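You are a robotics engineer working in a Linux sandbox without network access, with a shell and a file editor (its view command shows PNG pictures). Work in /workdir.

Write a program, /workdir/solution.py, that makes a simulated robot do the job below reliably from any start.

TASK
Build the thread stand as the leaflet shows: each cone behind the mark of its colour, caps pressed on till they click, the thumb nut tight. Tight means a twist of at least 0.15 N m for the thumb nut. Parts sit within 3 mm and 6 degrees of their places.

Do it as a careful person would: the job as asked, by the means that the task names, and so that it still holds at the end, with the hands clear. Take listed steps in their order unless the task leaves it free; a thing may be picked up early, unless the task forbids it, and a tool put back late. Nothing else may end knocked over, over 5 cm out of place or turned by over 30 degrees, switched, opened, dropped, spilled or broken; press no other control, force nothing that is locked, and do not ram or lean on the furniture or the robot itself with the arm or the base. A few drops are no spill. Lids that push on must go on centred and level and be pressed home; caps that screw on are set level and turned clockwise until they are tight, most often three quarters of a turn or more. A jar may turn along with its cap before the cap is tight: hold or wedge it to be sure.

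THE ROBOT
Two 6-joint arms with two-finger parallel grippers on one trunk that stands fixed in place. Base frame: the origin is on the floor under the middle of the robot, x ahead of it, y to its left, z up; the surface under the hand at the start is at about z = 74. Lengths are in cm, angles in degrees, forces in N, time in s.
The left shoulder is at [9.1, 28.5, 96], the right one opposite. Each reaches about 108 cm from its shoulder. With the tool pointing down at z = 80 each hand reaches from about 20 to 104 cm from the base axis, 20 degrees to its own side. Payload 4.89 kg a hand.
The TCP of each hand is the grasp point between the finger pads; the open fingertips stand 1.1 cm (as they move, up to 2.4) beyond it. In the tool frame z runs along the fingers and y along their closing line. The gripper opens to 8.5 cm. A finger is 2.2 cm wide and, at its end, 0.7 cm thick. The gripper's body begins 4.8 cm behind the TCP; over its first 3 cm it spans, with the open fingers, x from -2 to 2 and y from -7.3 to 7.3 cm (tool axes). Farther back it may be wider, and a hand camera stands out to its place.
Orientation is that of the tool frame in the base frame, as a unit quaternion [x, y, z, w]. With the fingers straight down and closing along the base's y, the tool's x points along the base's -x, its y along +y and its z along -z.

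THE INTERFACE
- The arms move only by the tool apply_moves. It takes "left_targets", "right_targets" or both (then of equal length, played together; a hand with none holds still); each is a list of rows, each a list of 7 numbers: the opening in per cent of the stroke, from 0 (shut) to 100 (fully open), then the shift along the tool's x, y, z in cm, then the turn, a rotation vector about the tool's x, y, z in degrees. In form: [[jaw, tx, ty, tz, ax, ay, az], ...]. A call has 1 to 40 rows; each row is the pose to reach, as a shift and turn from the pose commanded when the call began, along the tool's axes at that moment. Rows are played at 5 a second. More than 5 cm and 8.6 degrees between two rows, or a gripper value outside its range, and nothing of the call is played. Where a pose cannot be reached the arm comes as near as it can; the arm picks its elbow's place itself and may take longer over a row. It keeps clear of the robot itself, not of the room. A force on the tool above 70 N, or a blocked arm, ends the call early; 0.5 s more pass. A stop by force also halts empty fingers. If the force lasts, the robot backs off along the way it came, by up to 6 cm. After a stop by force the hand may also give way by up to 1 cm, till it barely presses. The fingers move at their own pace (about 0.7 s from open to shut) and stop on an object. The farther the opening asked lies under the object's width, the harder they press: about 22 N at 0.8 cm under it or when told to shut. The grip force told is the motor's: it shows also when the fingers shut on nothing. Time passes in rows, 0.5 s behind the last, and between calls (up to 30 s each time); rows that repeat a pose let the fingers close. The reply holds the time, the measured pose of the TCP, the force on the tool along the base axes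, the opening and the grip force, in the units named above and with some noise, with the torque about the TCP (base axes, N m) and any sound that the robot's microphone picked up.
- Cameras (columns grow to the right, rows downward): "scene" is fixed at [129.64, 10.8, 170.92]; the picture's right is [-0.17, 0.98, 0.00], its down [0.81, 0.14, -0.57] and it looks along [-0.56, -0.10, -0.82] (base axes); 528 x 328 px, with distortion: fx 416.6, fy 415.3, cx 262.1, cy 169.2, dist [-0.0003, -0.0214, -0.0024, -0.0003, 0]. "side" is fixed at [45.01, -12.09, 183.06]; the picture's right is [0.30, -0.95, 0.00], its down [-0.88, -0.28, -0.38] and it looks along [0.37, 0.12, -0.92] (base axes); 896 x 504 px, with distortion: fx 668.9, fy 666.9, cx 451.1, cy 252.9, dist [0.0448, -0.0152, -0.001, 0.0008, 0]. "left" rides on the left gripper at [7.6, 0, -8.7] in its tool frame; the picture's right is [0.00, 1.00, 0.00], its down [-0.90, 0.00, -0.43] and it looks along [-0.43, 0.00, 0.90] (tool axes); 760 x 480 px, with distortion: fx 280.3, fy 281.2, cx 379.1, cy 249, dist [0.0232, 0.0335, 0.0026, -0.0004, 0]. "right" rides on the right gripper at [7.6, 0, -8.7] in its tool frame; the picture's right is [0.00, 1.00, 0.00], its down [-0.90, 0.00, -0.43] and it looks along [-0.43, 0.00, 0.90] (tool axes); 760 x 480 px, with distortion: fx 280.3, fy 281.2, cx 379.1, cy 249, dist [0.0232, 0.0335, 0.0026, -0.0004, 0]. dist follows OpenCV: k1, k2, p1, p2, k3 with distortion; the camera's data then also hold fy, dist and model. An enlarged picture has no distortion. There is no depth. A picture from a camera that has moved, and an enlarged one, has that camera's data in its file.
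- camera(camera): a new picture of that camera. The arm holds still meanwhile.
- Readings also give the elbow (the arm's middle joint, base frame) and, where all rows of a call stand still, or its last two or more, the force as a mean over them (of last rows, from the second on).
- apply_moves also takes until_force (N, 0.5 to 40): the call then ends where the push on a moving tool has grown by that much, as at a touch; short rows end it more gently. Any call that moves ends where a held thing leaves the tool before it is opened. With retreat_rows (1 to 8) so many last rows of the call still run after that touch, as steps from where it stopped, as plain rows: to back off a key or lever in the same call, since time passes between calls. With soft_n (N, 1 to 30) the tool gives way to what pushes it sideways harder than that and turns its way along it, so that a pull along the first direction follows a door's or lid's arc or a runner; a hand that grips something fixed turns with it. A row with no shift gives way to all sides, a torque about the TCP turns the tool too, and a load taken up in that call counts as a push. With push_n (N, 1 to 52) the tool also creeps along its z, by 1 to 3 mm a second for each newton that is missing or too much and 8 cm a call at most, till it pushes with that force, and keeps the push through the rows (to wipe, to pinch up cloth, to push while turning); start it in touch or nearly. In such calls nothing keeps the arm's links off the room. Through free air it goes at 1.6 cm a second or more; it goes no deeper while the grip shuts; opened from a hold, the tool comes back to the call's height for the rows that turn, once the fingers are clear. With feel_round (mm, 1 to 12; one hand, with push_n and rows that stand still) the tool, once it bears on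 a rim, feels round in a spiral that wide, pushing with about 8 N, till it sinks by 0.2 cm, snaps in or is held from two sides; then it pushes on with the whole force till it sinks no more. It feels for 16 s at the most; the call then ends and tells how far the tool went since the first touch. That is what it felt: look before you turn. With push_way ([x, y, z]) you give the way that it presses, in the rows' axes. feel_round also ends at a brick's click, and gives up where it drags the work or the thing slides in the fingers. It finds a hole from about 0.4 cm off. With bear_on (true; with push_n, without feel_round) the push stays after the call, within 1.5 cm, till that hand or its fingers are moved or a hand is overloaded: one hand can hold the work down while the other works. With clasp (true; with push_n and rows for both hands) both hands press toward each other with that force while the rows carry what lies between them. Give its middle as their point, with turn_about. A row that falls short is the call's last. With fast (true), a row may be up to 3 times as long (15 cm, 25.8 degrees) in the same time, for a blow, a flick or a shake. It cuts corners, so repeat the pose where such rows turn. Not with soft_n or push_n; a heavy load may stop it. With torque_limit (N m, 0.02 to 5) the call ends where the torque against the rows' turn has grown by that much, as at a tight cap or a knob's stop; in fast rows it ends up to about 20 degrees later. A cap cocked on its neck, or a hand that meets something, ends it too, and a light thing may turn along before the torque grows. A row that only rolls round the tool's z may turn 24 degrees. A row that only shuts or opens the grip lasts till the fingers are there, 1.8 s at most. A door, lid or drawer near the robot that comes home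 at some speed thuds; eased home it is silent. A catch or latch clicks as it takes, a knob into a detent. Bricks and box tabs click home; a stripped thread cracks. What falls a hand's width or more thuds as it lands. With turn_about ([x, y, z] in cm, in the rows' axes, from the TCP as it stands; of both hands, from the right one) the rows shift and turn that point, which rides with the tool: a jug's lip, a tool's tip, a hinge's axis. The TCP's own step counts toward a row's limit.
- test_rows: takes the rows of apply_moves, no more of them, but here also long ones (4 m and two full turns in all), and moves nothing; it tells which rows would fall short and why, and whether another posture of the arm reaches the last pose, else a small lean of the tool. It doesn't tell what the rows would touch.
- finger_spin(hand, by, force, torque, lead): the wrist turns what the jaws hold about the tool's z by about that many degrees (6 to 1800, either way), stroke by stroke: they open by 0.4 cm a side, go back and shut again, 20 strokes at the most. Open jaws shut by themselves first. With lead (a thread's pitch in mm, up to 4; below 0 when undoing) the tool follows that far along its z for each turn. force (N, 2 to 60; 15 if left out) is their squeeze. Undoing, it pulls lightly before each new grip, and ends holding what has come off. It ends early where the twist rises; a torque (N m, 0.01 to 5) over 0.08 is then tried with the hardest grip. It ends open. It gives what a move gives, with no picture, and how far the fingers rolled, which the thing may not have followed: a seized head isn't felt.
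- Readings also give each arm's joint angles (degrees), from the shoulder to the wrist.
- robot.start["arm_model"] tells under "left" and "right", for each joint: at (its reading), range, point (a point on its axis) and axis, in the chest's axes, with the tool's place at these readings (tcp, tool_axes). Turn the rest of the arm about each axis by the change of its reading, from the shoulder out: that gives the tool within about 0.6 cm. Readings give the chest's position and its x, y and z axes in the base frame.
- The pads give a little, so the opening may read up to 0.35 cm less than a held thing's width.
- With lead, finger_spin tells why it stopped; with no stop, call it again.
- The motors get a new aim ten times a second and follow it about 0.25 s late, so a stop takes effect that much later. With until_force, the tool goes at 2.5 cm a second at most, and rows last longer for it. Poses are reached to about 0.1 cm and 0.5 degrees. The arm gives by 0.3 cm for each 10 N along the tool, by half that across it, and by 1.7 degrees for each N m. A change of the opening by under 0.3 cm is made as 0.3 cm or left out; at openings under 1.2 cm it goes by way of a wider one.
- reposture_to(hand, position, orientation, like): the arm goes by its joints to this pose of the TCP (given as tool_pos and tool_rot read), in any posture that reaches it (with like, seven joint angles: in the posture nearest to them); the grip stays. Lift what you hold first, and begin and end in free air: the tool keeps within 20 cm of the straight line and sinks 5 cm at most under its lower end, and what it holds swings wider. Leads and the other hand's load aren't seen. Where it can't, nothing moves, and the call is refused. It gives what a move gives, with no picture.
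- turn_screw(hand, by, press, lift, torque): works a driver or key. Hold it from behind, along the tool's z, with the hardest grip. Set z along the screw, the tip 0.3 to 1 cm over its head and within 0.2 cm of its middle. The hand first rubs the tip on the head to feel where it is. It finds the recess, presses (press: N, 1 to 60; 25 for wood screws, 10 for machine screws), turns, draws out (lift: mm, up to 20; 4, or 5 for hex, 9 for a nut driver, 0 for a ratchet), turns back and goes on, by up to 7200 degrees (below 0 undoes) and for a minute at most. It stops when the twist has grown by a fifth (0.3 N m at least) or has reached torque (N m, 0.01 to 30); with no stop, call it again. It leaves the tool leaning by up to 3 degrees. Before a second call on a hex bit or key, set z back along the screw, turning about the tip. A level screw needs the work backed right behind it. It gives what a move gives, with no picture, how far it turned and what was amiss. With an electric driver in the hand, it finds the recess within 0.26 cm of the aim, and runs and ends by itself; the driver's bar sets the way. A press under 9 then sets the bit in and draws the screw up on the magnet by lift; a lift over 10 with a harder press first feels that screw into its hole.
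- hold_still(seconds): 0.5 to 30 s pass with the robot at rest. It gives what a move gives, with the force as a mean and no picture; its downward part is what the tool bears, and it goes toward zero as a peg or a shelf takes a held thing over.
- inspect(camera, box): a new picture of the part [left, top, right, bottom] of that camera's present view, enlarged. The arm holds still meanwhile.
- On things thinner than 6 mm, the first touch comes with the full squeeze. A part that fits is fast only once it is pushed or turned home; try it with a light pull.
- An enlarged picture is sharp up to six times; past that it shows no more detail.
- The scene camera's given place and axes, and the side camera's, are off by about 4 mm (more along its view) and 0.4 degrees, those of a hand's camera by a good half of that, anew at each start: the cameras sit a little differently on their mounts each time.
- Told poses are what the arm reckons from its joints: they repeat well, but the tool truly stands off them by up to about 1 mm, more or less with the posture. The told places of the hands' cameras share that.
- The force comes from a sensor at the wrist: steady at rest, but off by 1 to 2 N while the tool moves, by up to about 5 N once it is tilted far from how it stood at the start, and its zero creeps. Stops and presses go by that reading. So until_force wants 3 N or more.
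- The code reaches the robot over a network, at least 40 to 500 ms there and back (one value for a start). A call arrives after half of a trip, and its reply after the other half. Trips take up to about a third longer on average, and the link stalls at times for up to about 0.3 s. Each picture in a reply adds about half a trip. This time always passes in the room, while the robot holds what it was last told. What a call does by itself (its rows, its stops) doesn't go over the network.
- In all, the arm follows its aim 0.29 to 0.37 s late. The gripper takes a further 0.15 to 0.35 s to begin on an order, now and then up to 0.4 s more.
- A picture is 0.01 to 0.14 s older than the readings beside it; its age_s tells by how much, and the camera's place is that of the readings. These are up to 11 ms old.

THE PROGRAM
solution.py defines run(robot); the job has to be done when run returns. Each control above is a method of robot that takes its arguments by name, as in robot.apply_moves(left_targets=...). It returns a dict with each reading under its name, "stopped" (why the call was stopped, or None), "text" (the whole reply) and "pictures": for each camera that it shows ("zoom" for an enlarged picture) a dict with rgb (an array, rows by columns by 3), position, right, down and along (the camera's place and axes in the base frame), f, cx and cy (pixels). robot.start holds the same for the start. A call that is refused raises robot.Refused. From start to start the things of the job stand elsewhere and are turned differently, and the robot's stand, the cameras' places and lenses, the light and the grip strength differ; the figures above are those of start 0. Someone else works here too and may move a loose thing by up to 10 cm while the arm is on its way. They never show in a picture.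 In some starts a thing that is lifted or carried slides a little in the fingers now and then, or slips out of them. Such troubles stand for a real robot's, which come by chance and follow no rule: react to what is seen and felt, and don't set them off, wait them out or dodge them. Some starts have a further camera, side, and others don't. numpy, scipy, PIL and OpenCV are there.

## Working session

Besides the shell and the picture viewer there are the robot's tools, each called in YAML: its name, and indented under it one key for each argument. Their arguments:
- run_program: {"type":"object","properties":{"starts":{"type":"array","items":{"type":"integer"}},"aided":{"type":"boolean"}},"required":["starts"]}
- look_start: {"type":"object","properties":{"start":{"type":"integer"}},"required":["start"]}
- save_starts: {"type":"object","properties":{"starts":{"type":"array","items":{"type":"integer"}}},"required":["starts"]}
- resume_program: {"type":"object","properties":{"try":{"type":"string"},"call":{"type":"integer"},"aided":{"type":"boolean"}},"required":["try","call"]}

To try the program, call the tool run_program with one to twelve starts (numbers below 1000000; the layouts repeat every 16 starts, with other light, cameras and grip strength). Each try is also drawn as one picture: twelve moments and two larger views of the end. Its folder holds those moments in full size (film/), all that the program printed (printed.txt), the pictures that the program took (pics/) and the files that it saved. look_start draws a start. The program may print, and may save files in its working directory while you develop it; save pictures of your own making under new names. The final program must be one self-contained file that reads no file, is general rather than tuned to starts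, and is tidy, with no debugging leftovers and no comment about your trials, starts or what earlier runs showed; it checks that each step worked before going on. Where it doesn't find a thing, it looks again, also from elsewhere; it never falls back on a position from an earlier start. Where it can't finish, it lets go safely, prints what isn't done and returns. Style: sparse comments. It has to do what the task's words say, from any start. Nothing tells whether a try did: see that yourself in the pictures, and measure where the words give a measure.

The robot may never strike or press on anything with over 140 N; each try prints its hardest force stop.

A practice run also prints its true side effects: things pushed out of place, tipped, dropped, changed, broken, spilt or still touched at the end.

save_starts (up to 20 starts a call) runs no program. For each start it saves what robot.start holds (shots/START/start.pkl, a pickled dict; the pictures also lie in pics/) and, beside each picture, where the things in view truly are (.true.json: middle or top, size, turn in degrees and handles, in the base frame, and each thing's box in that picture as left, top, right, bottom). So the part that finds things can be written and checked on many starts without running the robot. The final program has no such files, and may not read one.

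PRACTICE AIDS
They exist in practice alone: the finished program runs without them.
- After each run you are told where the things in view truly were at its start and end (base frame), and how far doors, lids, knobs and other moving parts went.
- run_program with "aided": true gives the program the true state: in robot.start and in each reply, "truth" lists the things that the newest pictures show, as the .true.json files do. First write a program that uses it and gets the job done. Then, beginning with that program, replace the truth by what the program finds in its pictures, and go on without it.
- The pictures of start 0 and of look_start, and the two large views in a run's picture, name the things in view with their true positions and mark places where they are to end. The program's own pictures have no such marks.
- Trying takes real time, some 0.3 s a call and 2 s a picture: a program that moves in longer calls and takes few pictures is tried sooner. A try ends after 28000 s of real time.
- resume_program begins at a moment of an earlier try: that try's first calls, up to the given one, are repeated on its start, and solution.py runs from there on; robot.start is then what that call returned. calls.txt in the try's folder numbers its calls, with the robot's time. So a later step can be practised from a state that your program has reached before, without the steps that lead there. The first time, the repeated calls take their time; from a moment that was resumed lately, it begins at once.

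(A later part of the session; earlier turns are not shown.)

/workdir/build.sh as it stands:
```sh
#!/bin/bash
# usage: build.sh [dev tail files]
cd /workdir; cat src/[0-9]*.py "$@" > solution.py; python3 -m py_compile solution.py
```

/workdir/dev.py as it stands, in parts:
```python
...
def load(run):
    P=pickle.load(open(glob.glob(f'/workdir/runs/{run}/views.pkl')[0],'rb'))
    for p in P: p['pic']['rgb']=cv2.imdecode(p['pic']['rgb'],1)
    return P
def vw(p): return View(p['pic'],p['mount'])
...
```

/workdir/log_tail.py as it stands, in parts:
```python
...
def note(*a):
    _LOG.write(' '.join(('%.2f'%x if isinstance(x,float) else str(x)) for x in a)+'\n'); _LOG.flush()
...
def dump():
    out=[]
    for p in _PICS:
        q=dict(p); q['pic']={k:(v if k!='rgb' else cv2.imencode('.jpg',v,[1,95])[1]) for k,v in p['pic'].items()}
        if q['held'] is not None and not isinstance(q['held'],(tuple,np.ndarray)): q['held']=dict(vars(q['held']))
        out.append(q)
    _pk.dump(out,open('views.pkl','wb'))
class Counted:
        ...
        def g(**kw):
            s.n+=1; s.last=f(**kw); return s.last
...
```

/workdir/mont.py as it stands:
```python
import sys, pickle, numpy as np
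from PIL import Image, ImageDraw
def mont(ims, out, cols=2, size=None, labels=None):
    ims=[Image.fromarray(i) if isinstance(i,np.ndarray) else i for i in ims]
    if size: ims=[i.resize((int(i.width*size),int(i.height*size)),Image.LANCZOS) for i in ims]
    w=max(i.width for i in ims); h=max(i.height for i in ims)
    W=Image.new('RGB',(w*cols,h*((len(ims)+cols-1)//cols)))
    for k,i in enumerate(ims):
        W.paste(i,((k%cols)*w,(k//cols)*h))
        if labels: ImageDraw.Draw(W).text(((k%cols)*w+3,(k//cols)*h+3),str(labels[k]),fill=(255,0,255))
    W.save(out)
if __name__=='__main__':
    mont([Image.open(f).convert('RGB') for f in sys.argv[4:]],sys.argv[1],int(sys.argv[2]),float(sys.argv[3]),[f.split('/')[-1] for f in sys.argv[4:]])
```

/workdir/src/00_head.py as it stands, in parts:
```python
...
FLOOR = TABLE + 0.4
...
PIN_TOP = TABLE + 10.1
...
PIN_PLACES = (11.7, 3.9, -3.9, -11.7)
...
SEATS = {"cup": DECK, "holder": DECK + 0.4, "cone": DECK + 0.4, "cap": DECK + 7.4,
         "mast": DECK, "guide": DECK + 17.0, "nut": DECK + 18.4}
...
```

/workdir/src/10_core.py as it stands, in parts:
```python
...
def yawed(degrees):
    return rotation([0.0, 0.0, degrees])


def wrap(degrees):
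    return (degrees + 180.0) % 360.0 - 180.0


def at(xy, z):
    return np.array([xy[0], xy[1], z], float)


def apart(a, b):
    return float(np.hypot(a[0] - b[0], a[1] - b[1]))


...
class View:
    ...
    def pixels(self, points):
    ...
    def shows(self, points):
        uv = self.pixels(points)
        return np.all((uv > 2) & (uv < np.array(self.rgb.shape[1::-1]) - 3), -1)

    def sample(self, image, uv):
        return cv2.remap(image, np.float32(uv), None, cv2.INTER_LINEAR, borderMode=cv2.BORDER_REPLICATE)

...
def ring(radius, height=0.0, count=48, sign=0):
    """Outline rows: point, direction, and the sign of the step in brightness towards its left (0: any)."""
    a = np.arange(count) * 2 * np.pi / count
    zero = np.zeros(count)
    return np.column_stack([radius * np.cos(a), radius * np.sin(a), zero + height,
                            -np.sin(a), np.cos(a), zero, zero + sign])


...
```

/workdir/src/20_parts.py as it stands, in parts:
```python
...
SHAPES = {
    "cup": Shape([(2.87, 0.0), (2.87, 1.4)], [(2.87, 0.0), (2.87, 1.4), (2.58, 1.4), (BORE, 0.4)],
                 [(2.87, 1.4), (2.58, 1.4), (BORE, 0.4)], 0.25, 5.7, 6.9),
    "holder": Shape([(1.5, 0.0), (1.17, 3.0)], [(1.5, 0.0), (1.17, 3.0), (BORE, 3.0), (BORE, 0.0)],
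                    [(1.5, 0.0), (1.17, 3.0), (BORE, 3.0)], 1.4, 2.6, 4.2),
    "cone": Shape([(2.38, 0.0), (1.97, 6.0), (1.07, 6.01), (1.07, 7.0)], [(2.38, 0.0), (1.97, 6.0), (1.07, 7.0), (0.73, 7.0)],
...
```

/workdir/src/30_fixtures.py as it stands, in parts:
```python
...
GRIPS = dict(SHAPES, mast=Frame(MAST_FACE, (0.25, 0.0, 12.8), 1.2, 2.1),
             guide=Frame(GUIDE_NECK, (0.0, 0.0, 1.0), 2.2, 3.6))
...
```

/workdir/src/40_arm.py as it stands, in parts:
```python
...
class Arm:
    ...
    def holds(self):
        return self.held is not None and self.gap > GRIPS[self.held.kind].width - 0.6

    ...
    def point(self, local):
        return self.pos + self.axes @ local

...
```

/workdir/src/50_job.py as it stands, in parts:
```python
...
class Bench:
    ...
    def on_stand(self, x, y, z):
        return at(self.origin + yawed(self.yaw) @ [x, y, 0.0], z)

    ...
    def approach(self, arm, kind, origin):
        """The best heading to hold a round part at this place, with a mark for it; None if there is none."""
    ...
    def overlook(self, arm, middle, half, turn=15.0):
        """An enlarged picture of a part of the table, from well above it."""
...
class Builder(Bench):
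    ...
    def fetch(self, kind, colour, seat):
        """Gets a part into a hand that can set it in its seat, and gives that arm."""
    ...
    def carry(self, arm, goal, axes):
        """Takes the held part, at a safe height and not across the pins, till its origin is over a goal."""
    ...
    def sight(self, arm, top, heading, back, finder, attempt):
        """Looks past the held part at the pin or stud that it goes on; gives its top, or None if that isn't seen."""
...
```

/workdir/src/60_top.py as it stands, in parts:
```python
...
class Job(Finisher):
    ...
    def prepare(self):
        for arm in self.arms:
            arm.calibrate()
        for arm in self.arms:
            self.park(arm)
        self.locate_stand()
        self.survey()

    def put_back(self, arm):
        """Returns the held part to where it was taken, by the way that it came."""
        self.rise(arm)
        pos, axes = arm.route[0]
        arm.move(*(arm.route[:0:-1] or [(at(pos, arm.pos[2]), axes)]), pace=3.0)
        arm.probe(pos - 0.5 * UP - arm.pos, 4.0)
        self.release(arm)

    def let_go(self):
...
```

```bash
cd /workdir
cat > sab.py <<'E'

import random as _rnd
_send=Arm.send
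_SAB={'p':0.0,'n':0}
def _sd(self,rows,**o):
    import sys as _s
    f=_s._getframe(1); names=[]
    while f: names.append(f.f_code.co_name); f=f.f_back
    if self.held and self.held.kind in SHAPES and 'carry' in names and 'rise' not in names and 'sight' in names and len(rows)>5 and _rnd.random()<_SAB['p'] and _SAB['n']>0:
        _SAB['n']-=1; k=_rnd.randrange(0,len(rows)-2); g=GRIPS[self.held.kind]
        rows=[[r[0] if i<k else g.width+.6,*r[1:]] for i,r in enumerate(rows[:k+5])]
        _send(self,rows,**o); note('SABOTAGE',self.held.kind,self.held.colour,self.point(self.held.origin))
        _send(self,[[self.opening,0,0,0,0,0,0]]*2)
        return 'the held thing left the tool'
    return _send(self,rows,**o)
Arm.send=_sd
E
cat > drops.py <<'E'
@guarded
def run(robot):
    job=Job(Counted(robot)); job.prepare(); _rnd.seed(int(job.origin[1]*1000)); _SAB.update(p=1,n=99)
    cols=list(range(4)); _rnd.shuffle(cols)
    for kind in ('cup','holder','cone','cap','holder','cone','cap','cup','nut','cone'):
        index=cols.pop() if kind=='cone' else _rnd.randrange(4)
        seat=job.on_stand(0,PIN_PLACES[index],SEATS[kind] if kind!='nut' else SEATS['cap'])
        arm=None
        try:
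            job.vacated_before=len(job.vacated)
            arm=job.fetch(kind,job.colours[index] if kind=='cone' else None,seat)
            job.sight(arm,at(seat,PIN_TOP),job.approach(arm,kind,seat)[1],4.,find_pin,0)
        except Setback as e: note('SETBACK',e)
        if not arm or not arm.held: continue
        if arm.holds(): job.put_back(arm); continue
        p=arm.point(arm.held.origin); colour=arm.held.colour; arm.held=None
        job.overlook(arm,at(p,FLOOR),(13.,13.)); _PICS[-1].update(drop=(kind,colour,p),stand=(job.origin,job.yaw))
        T=_PICS[-1]['truth']; T=T['things'] if isinstance(T,dict) else T
        T=[t for t in T if t['name'].split()[-1]==kind and (not colour or colour in t['name'])]
        if T:
            t=min(T,key=lambda t:apart(t['centre'],p)); note('LANDED',kind,(p-job.origin)@yawed(job.yaw),(np.array(t['centre'])-job.origin)@yawed(job.yaw),t['tilt'],t['foot_top_z'])
    job.let_go()
E
./build.sh log_tail.py sab.py drops.py
```

```text
(no output)
```

run_program:
  starts: [200,201,204,205]
  aided: true

```text
start 200: the program ran to its end; ended at 366 s after 193 calls; force stops 0; side effects: none; picture: runs/019_start200/film.png
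truly, at the start (base frame, cm): thread stand base middle [89.0, -6.0, 79.1], turned -90.0 degrees; cone cup middle [70.4, 18.3, 75.1], turned -82.0 degrees; cone holder middle [69.2, 26.1, 75.9], turned -82.0 degrees; yellow overlocker cone middle [90.6, -28.6, 77.9], turned -90.0 degrees; cone cup middle [78.7, 27.5, 75.1], turned -82.0 degrees; cone holder middle [79.9, 19.7, 75.9], turned -82.0 degrees; red overlocker cone middle [89.4, 21.1, 77.9], turned -82.0 degrees; cone cup middle [71.4, -28.6, 75.1], turned -90.0 degrees; cone holder middle [81.0, -28.6, 75.9], turned -90.0 degrees; green overlocker cone middle [90.6, -44.4, 77.9], turned -90.0 degrees; cone cup middle [81.0, -36.5, 75.1], turned -90.0 degrees; cone holder middle [71.4, -36.5, 75.9], turned -90.0 degrees; blue overlocker cone middle [87.1, 36.7, 77.9], turned -82.0 degrees; square mast middle [66.2, -4.9, 75.0], turned 39.0 degrees; thread guide middle [71.8, -5.1, 75.1], turned 90.0 degrees; cone cap middle [77.6, 35.3, 75.4], turned -82.0 degrees
truly, at the end (base frame, cm): thread stand base middle [89.0, -6.0, 79.1], turned -90.0 degrees; cone cup middle [70.4, 18.3, 75.1], turned -82.0 degrees; cone holder middle [78.9, 10.4, 75.3], turned -164.0 degrees; yellow overlocker cone middle [80.3, -27.6, 76.6], turned 89.0 degrees; cone cup middle [79.4, 27.2, 75.1], turned -79.0 degrees; cone holder middle [89.1, 13.1, 75.3], turned -85.0 degrees; red overlocker cone middle [89.4, 21.1, 77.9], turned -82.0 degrees; cone cup middle [71.3, -28.7, 75.1], turned -90.0 degrees; cone holder middle [85.4, -27.1, 75.9], turned -81.0 degrees; green overlocker cone middle [90.6, -28.6, 76.6], turned -58.0 degrees; cone cup middle [81.1, -20.9, 75.6], turned -84.0 degrees; cone holder middle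 [71.4, -36.5, 75.9], turned -90.0 degrees; blue overlocker cone middle [72.5, 27.7, 76.6], turned 96.0 degrees; square mast middle [66.2, -4.9, 75.0], turned 40.0 degrees; thread guide middle [71.8, -5.1, 75.1], turned 90.0 degrees; cone cap middle [86.7, 18.0, 75.6], turned 2.0 degrees

start 201: the program ran to its end; ended at 316 s after 150 calls; force stops 0; side effects: none; picture: runs/019_start201/film.png
truly, at the start (base frame, cm): thread stand base middle [89.0, -6.0, 79.1], turned -90.0 degrees; cone cup middle [68.8, 16.2, 75.1], turned -89.0 degrees; cone holder middle [68.7, 24.1, 75.9], turned -89.0 degrees; yellow overlocker cone middle [88.7, -30.6, 77.9], turned -89.0 degrees; cone cup middle [78.3, 24.2, 75.1], turned -89.0 degrees; cone holder middle [78.4, 16.3, 75.9], turned -89.0 degrees; red overlocker cone middle [88.0, 16.5, 77.9], turned -89.0 degrees; cone cup middle [69.5, -31.0, 75.1], turned -89.0 degrees; cone holder middle [79.1, -30.8, 75.9], turned -89.0 degrees; green overlocker cone middle [89.0, -46.3, 77.9], turned -89.0 degrees; cone cup middle [79.2, -38.7, 75.1], turned -89.0 degrees; cone holder middle [69.6, -38.9, 75.9], turned -89.0 degrees; blue overlocker cone middle [87.8, 32.3, 77.9], turned -89.0 degrees; square mast middle [66.0, -7.9, 75.0], turned 43.0 degrees; thread guide middle [71.7, -7.6, 75.1], turned 95.0 degrees; cone cap middle [78.2, 32.1, 75.4], turned -89.0 degrees
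truly, at the end (base frame, cm): thread stand base middle [89.0, -6.0, 79.1], turned -90.0 degrees; cone cup middle [80.2, 1.0, 76.7], turned -95.0 degrees; cone holder middle [68.7, 24.1, 75.9], turned -89.0 degrees; yellow overlocker cone middle [67.2, -21.7, 76.9], turned 9.0 degrees; cone cup middle [80.0, 0.7, 74.7], turned -142.0 degrees; cone holder middle [78.5, 17.5, 75.9], turned -77.0 degrees; red overlocker cone middle [75.8, -2.6, 77.6], turned -60.0 degrees; cone cup middle [69.5, -31.0, 75.1], turned -89.0 degrees; cone holder middle [79.0, -30.7, 75.9], turned -88.0 degrees; green overlocker cone middle [83.7, -32.8, 77.9], turned -91.0 degrees; cone cup middle [79.2, -38.7, 75.1], turned -89.0 degrees; cone holder middle [68.6, -39.4, 75.9], turned -57.0 degrees; blue overlocker cone middle [87.8, 32.3, 77.9], turned -89.0 degrees; square mast middle [66.0, -7.9, 75.0], turned 47.0 degrees; thread guide middle [71.6, -7.6, 75.1], turned 95.0 degrees; cone cap middle [79.9, 20.8, 75.4], turned -106.0 degrees

start 204: the program ran to its end; ended at 356 s after 187 calls; force stops 0; side effects: none; picture: runs/019_start204/film.png
truly, at the start (base frame, cm): thread stand base middle [92.8, -5.6, 79.1], turned -89.0 degrees; cone cup middle [75.1, 18.5, 75.1], turned -93.0 degrees; cone holder middle [75.5, 26.4, 75.9], turned -93.0 degrees; yellow overlocker cone middle [94.2, -32.8, 77.9], turned -85.0 degrees; cone cup middle [85.1, 25.9, 75.1], turned -93.0 degrees; cone holder middle [84.7, 18.0, 75.9], turned -93.0 degrees; red overlocker cone middle [94.3, 17.6, 77.9], turned -93.0 degrees; cone cup middle [75.1, -34.4, 75.1], turned -85.0 degrees; cone holder middle [84.6, -33.6, 75.9], turned -85.0 degrees; green overlocker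 cone middle [95.5, -48.5, 77.9], turned -85.0 degrees; cone cup middle [85.3, -41.5, 75.1], turned -85.0 degrees; cone holder middle [75.7, -42.3, 75.9], turned -85.0 degrees; blue overlocker cone middle [95.0, 33.4, 77.9], turned -93.0 degrees; square mast middle [71.9, -7.9, 75.0], turned 41.0 degrees; thread guide middle [77.5, -7.8, 75.1], turned 93.0 degrees; cone cap middle [85.5, 33.8, 75.4], turned -93.0 degrees
truly, at the end (base frame, cm):

start 205: the program ran to its end; ended at 317 s after 164 calls; force stops 0; side effects: none; picture: runs/019_start205/film.png
truly, at the start (base frame, cm): thread stand base middle [87.5, 4.0, 79.1], turned -90.0 degrees; cone cup middle [68.8, 29.0, 75.1], turned -91.0 degrees; cone holder middle [69.0, 36.9, 75.9], turned -91.0 degrees; yellow overlocker cone middle [89.3, -23.1, 77.9], turned -94.0 degrees; cone cup middle [78.6, 36.6, 75.1], turned -91.0 degrees; cone holder middle [78.4, 28.7, 75.9], turned -91.0 degrees; red overlocker cone middle [88.0, 28.5, 77.9], turned -91.0 degrees; cone cup middle [70.2, -21.7, 75.1], turned -94.0 degrees; cone holder middle [79.7, -22.4, 75.9], turned -94.0 degrees; green overlocker cone middle [88.2, -38.8, 77.9], turned -94.0 degrees; cone cup middle [79.2, -30.2, 75.1], turned -94.0 degrees; cone holder middle [69.6, -29.5, 75.9], turned -94.0 degrees; blue overlocker cone middle [88.3, 44.3, 77.9], turned -91.0 degrees; square mast middle [67.0, 1.8, 75.0], turned 38.0 degrees; thread guide middle [72.6, 1.5, 75.1], turned 89.0 degrees; cone cap middle [78.7, 44.5, 75.4], turned -91.0 degrees
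truly, at the end (base frame, cm): thread stand base middle [87.5, 4.0, 79.1], turned -90.0 degrees; cone cup middle [68.4, 29.1, 75.1], turned -91.0 degrees; cone holder middle [72.6, 27.4, 75.9], turned -163.0 degrees; yellow overlocker cone middle [81.5, -25.1, 76.6], turned -72.0 degrees; cone cup middle [78.6, 36.6, 75.1], turned -91.0 degrees; cone holder middle [78.4, 28.7, 75.9], turned -91.0 degrees; red overlocker cone middle [75.8, 20.5, 76.2], turned -49.0 degrees; cone cup middle [78.1, 0.0, 76.0], turned -77.0 degrees; cone holder middle [80.8, -21.6, 75.9], turned -67.0 degrees; green overlocker cone middle [88.2, -38.8, 77.9], turned -94.0 degrees; cone cup middle [78.1, -18.5, 75.8], turned -122.0 degrees; cone holder middle [81.2, -13.1, 75.3], turned -18.0 degrees; blue overlocker cone middle [76.0, 41.6, 77.9], turned -26.0 degrees; square mast middle [67.0, 1.8, 75.0], turned 73.0 degrees; thread guide middle [72.6, 1.5, 75.1], turned 90.0 degrees; cone cap middle [79.0, 45.0, 75.4], turned -89.0 degrees
```

```bash
cd /workdir; grep -h "LANDED\|Error" runs/019_*/log.txt | cut -c8-120; cat > e7.py <<'E'
from dev import *
ims=[];lab=[]
for r in sorted(glob.glob('runs/019_*')):
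    for k,p in enumerate(load(r[5:])):
        if 'drop' in p:
            ims.append(cv2.resize(np.uint8(255*(p['pic']['rgb'][:,130:630]/255)**.8),(228,220),interpolation=cv2.INTER_AREA)); lab.append(f"{r[-3:]}:{k} {p['drop'][0]} {p['drop'][1] or ''}")
mont(ims,'v/a.png',7,size=1,labels=lab); print(len(ims))
E
python3 e7.py
```

```text
cup [ -4.07 -11.35  11.12] [ -6.28 -14.96   0.11] 19 [73.9, 77.2]
holder [-3.92 11.74 11.06] [-8.1  16.43 -0.19] 96 [73.7, 76.8]
cone [-15.41 -23.9   11.1 ] [ -7.08 -21.66   1.11] 95 [72.9, 80.2]
holder [-6.53  4.16 10.99] [-8.1  16.43 -0.19] 96 [73.7, 76.8]
cone [-13.93  39.8   11.16] [-15.22  34.13   1.11] 95 [73.8, 79.4]
cap [-6.42  7.83 11.18] [-0.71 23.94  0.11] 112 [73.3, 77.8]
cone [ -5.43 -21.27  11.15] [  3.22 -22.66   1.11] 95 [73.6, 79.6]
cup [-3.92  4.13 11.13] [-7.62  6.48 -0.79] 0 [74.0, 75.4]
cone [ -6.17 -19.61  11.17] [ -3.71 -26.82   2.41] 0 [74.4, 81.4]
cap [ -6.67 -16.37  11.13] [-9.24 38.08 -0.09] 0 [74.4, 76.4]
cone [-20.63  -7.34  11.  ] [-20.21 -15.73   1.41] 84 [73.2, 80.6]
cap [-6.64 16.13 11.03] [-7.53 26.68 -0.09] 0 [74.4, 76.4]
cup [-3.95  4.15 11.06] [-7.62  6.48 -0.79] 0 [74.0, 75.4]
cone [-3.94  4.21 11.12] [-11.62   3.37   2.11] 91 [74.2, 81.1]
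cup [ -6.69 -11.72  10.98] [ -5.86 -22.14   0.35] 13 [74.5, 77.3]
holder [-6.51 14.   11.03] [-7.68 24.76  0.35] 0 [74.4, 77.4]
cone [-6.59 11.42 11.04] [-10.26  16.55   0.65] 95 [72.6, 79.8]
cap [ -6.73 -21.81  11.02] [-7.42 40.56 -0.15] 0 [74.4, 76.4]
holder [ -3.95 -11.74  11.03] [ -4.88 -16.93  -0.25] 96 [73.1, 77.5]
cone [-12.27 -30.13  10.94] [ -7.55 -29.74   3.05] 35 [73.8, 83.4]
cap [-6.54 -4.21 11.  ] [-7.42 40.56 -0.15] 0 [74.4, 76.4]
cup [-3.97 -4.16 11.15] [-7.91 -3.94  0.45] 9 [74.7, 77.2]
cone [-11.03  36.18  11.02] [-10.11  37.65   2.35] 0 [74.4, 81.4]
36
```

View /workdir/v/a.png

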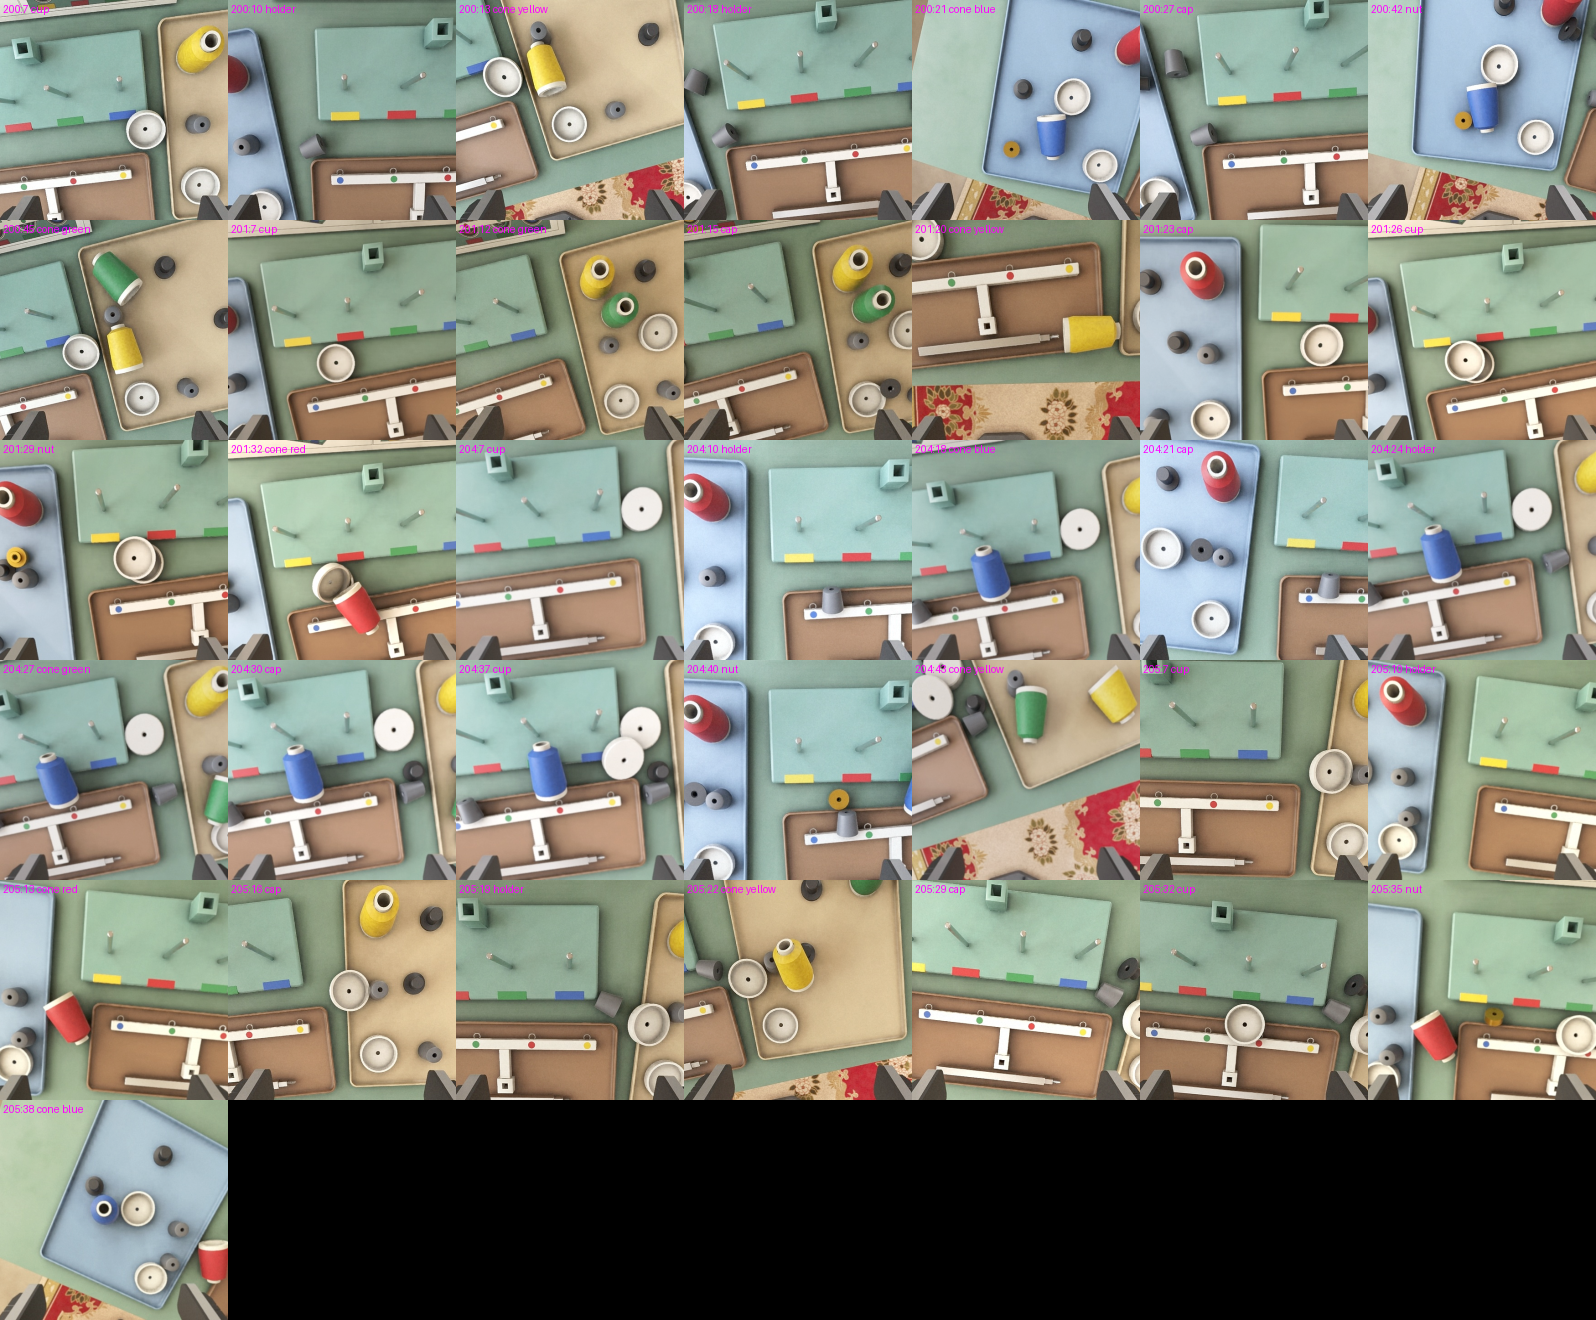

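```bash
cd /workdir && cat > e8.py <<'E'
from dev import *
import collections
S=collections.defaultdict(list); D=[]
for r in sorted(glob.glob('runs/019_*')):
    for k,p in enumerate(load(r[5:])):
        if 'drop' in p: D.append((r[-3:],k,p))
pickle.dump(D,open('drops.pkl','wb'))
for r in sorted(glob.glob('runs/018_*')):
    for k,p in enumerate(load(r[5:])[2:5]): D.append((r[-3:],k,p))
for s,k,p in D:
    v=vw(p); T=p['truth']; T=T['things'] if isinstance(T,dict) else T
    hsv=cv2.cvtColor(v.rgb/255,cv2.COLOR_RGB2HSV); g=np.median(hsv[...,2])
    for t in T:
        n=t['name']; c=np.array(t['centre'])
        if not v.shows(c[None])[0] or n.split()[-1] not in('cone','cup','holder','cap'): continue
        r={'cone':1.6,'cup':1.4,'holder':.7,'cap':.6}[n.split()[-1]]
        a=v.sample(hsv,v.pixels(c+ring(r,0,24)[:,:3])[None])[0]; h=wrap(a[:,0]+0.) if 'red' in n else a[:,0]
        S[n].append([np.median(h),np.median(a[:,1]),np.median(a[:,2])/g])
    o,y=p.get('stand',(None,None))
    if o is not None:
        for n,q in (('table',[-6.3,5,-1.5]),('deck',[4,8,0]),('trayL',[-5,32,-1]),('trayR',[-5,-32,-1])):
            c=o+yawed(y)@q
            if v.shows(c[None])[0]: a=v.sample(hsv,v.pixels(c[None])[None])[0,0]; S[n].append([a[0],a[1],a[2]/g])
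np.set_printoptions(precision=2)
for n,a in S.items(): a=np.array(a); print(n,len(a),*[np.percentile(a[:,i],[3,50,97]) for i in range(3)])
E
python3 e8.py
```

```text
yellow overlocker cone 33 [40.86 47.29 53.01] [0.72 0.79 0.84] [1.09 1.36 1.61]
cone cup 122 [29.34 37.63 63.15] [0.04 0.14 0.24] [1.06 1.32 1.54]
cone holder 114 [ 25.19  69.78 316.97] [0.02 0.07 0.15] [0.41 0.67 0.82]
table 31 [ 33.33  90.24 151.83] [0.13 0.17 0.4 ] [0.51 0.94 1.51]
deck 26 [119.02 147.33 176.43] [0.11 0.17 0.21] [1.07 1.19 1.28]
trayR 16 [30.81 36.17 40.24] [0.2  0.29 0.6 ] [0.32 1.19 1.3 ]
red overlocker cone 30 [-3.15  0.73  2.98] [0.64 0.71 0.76] [0.65 0.96 1.16]
trayL 16 [ 47.06 207.57 214.81] [0.01 0.07 0.24] [0.96 1.36 1.47]
blue overlocker cone 14 [221.71 222.72 225.61] [0.52 0.58 0.65] [0.61 0.67 1.1 ]
cone cap 18 [ 12.07  37.26 293.81] [0.02 0.07 0.15] [0.23 0.47 0.54]
green overlocker cone 14 [112.87 121.3  133.3 ] [0.44 0.48 0.53] [0.67 0.78 0.91]
```

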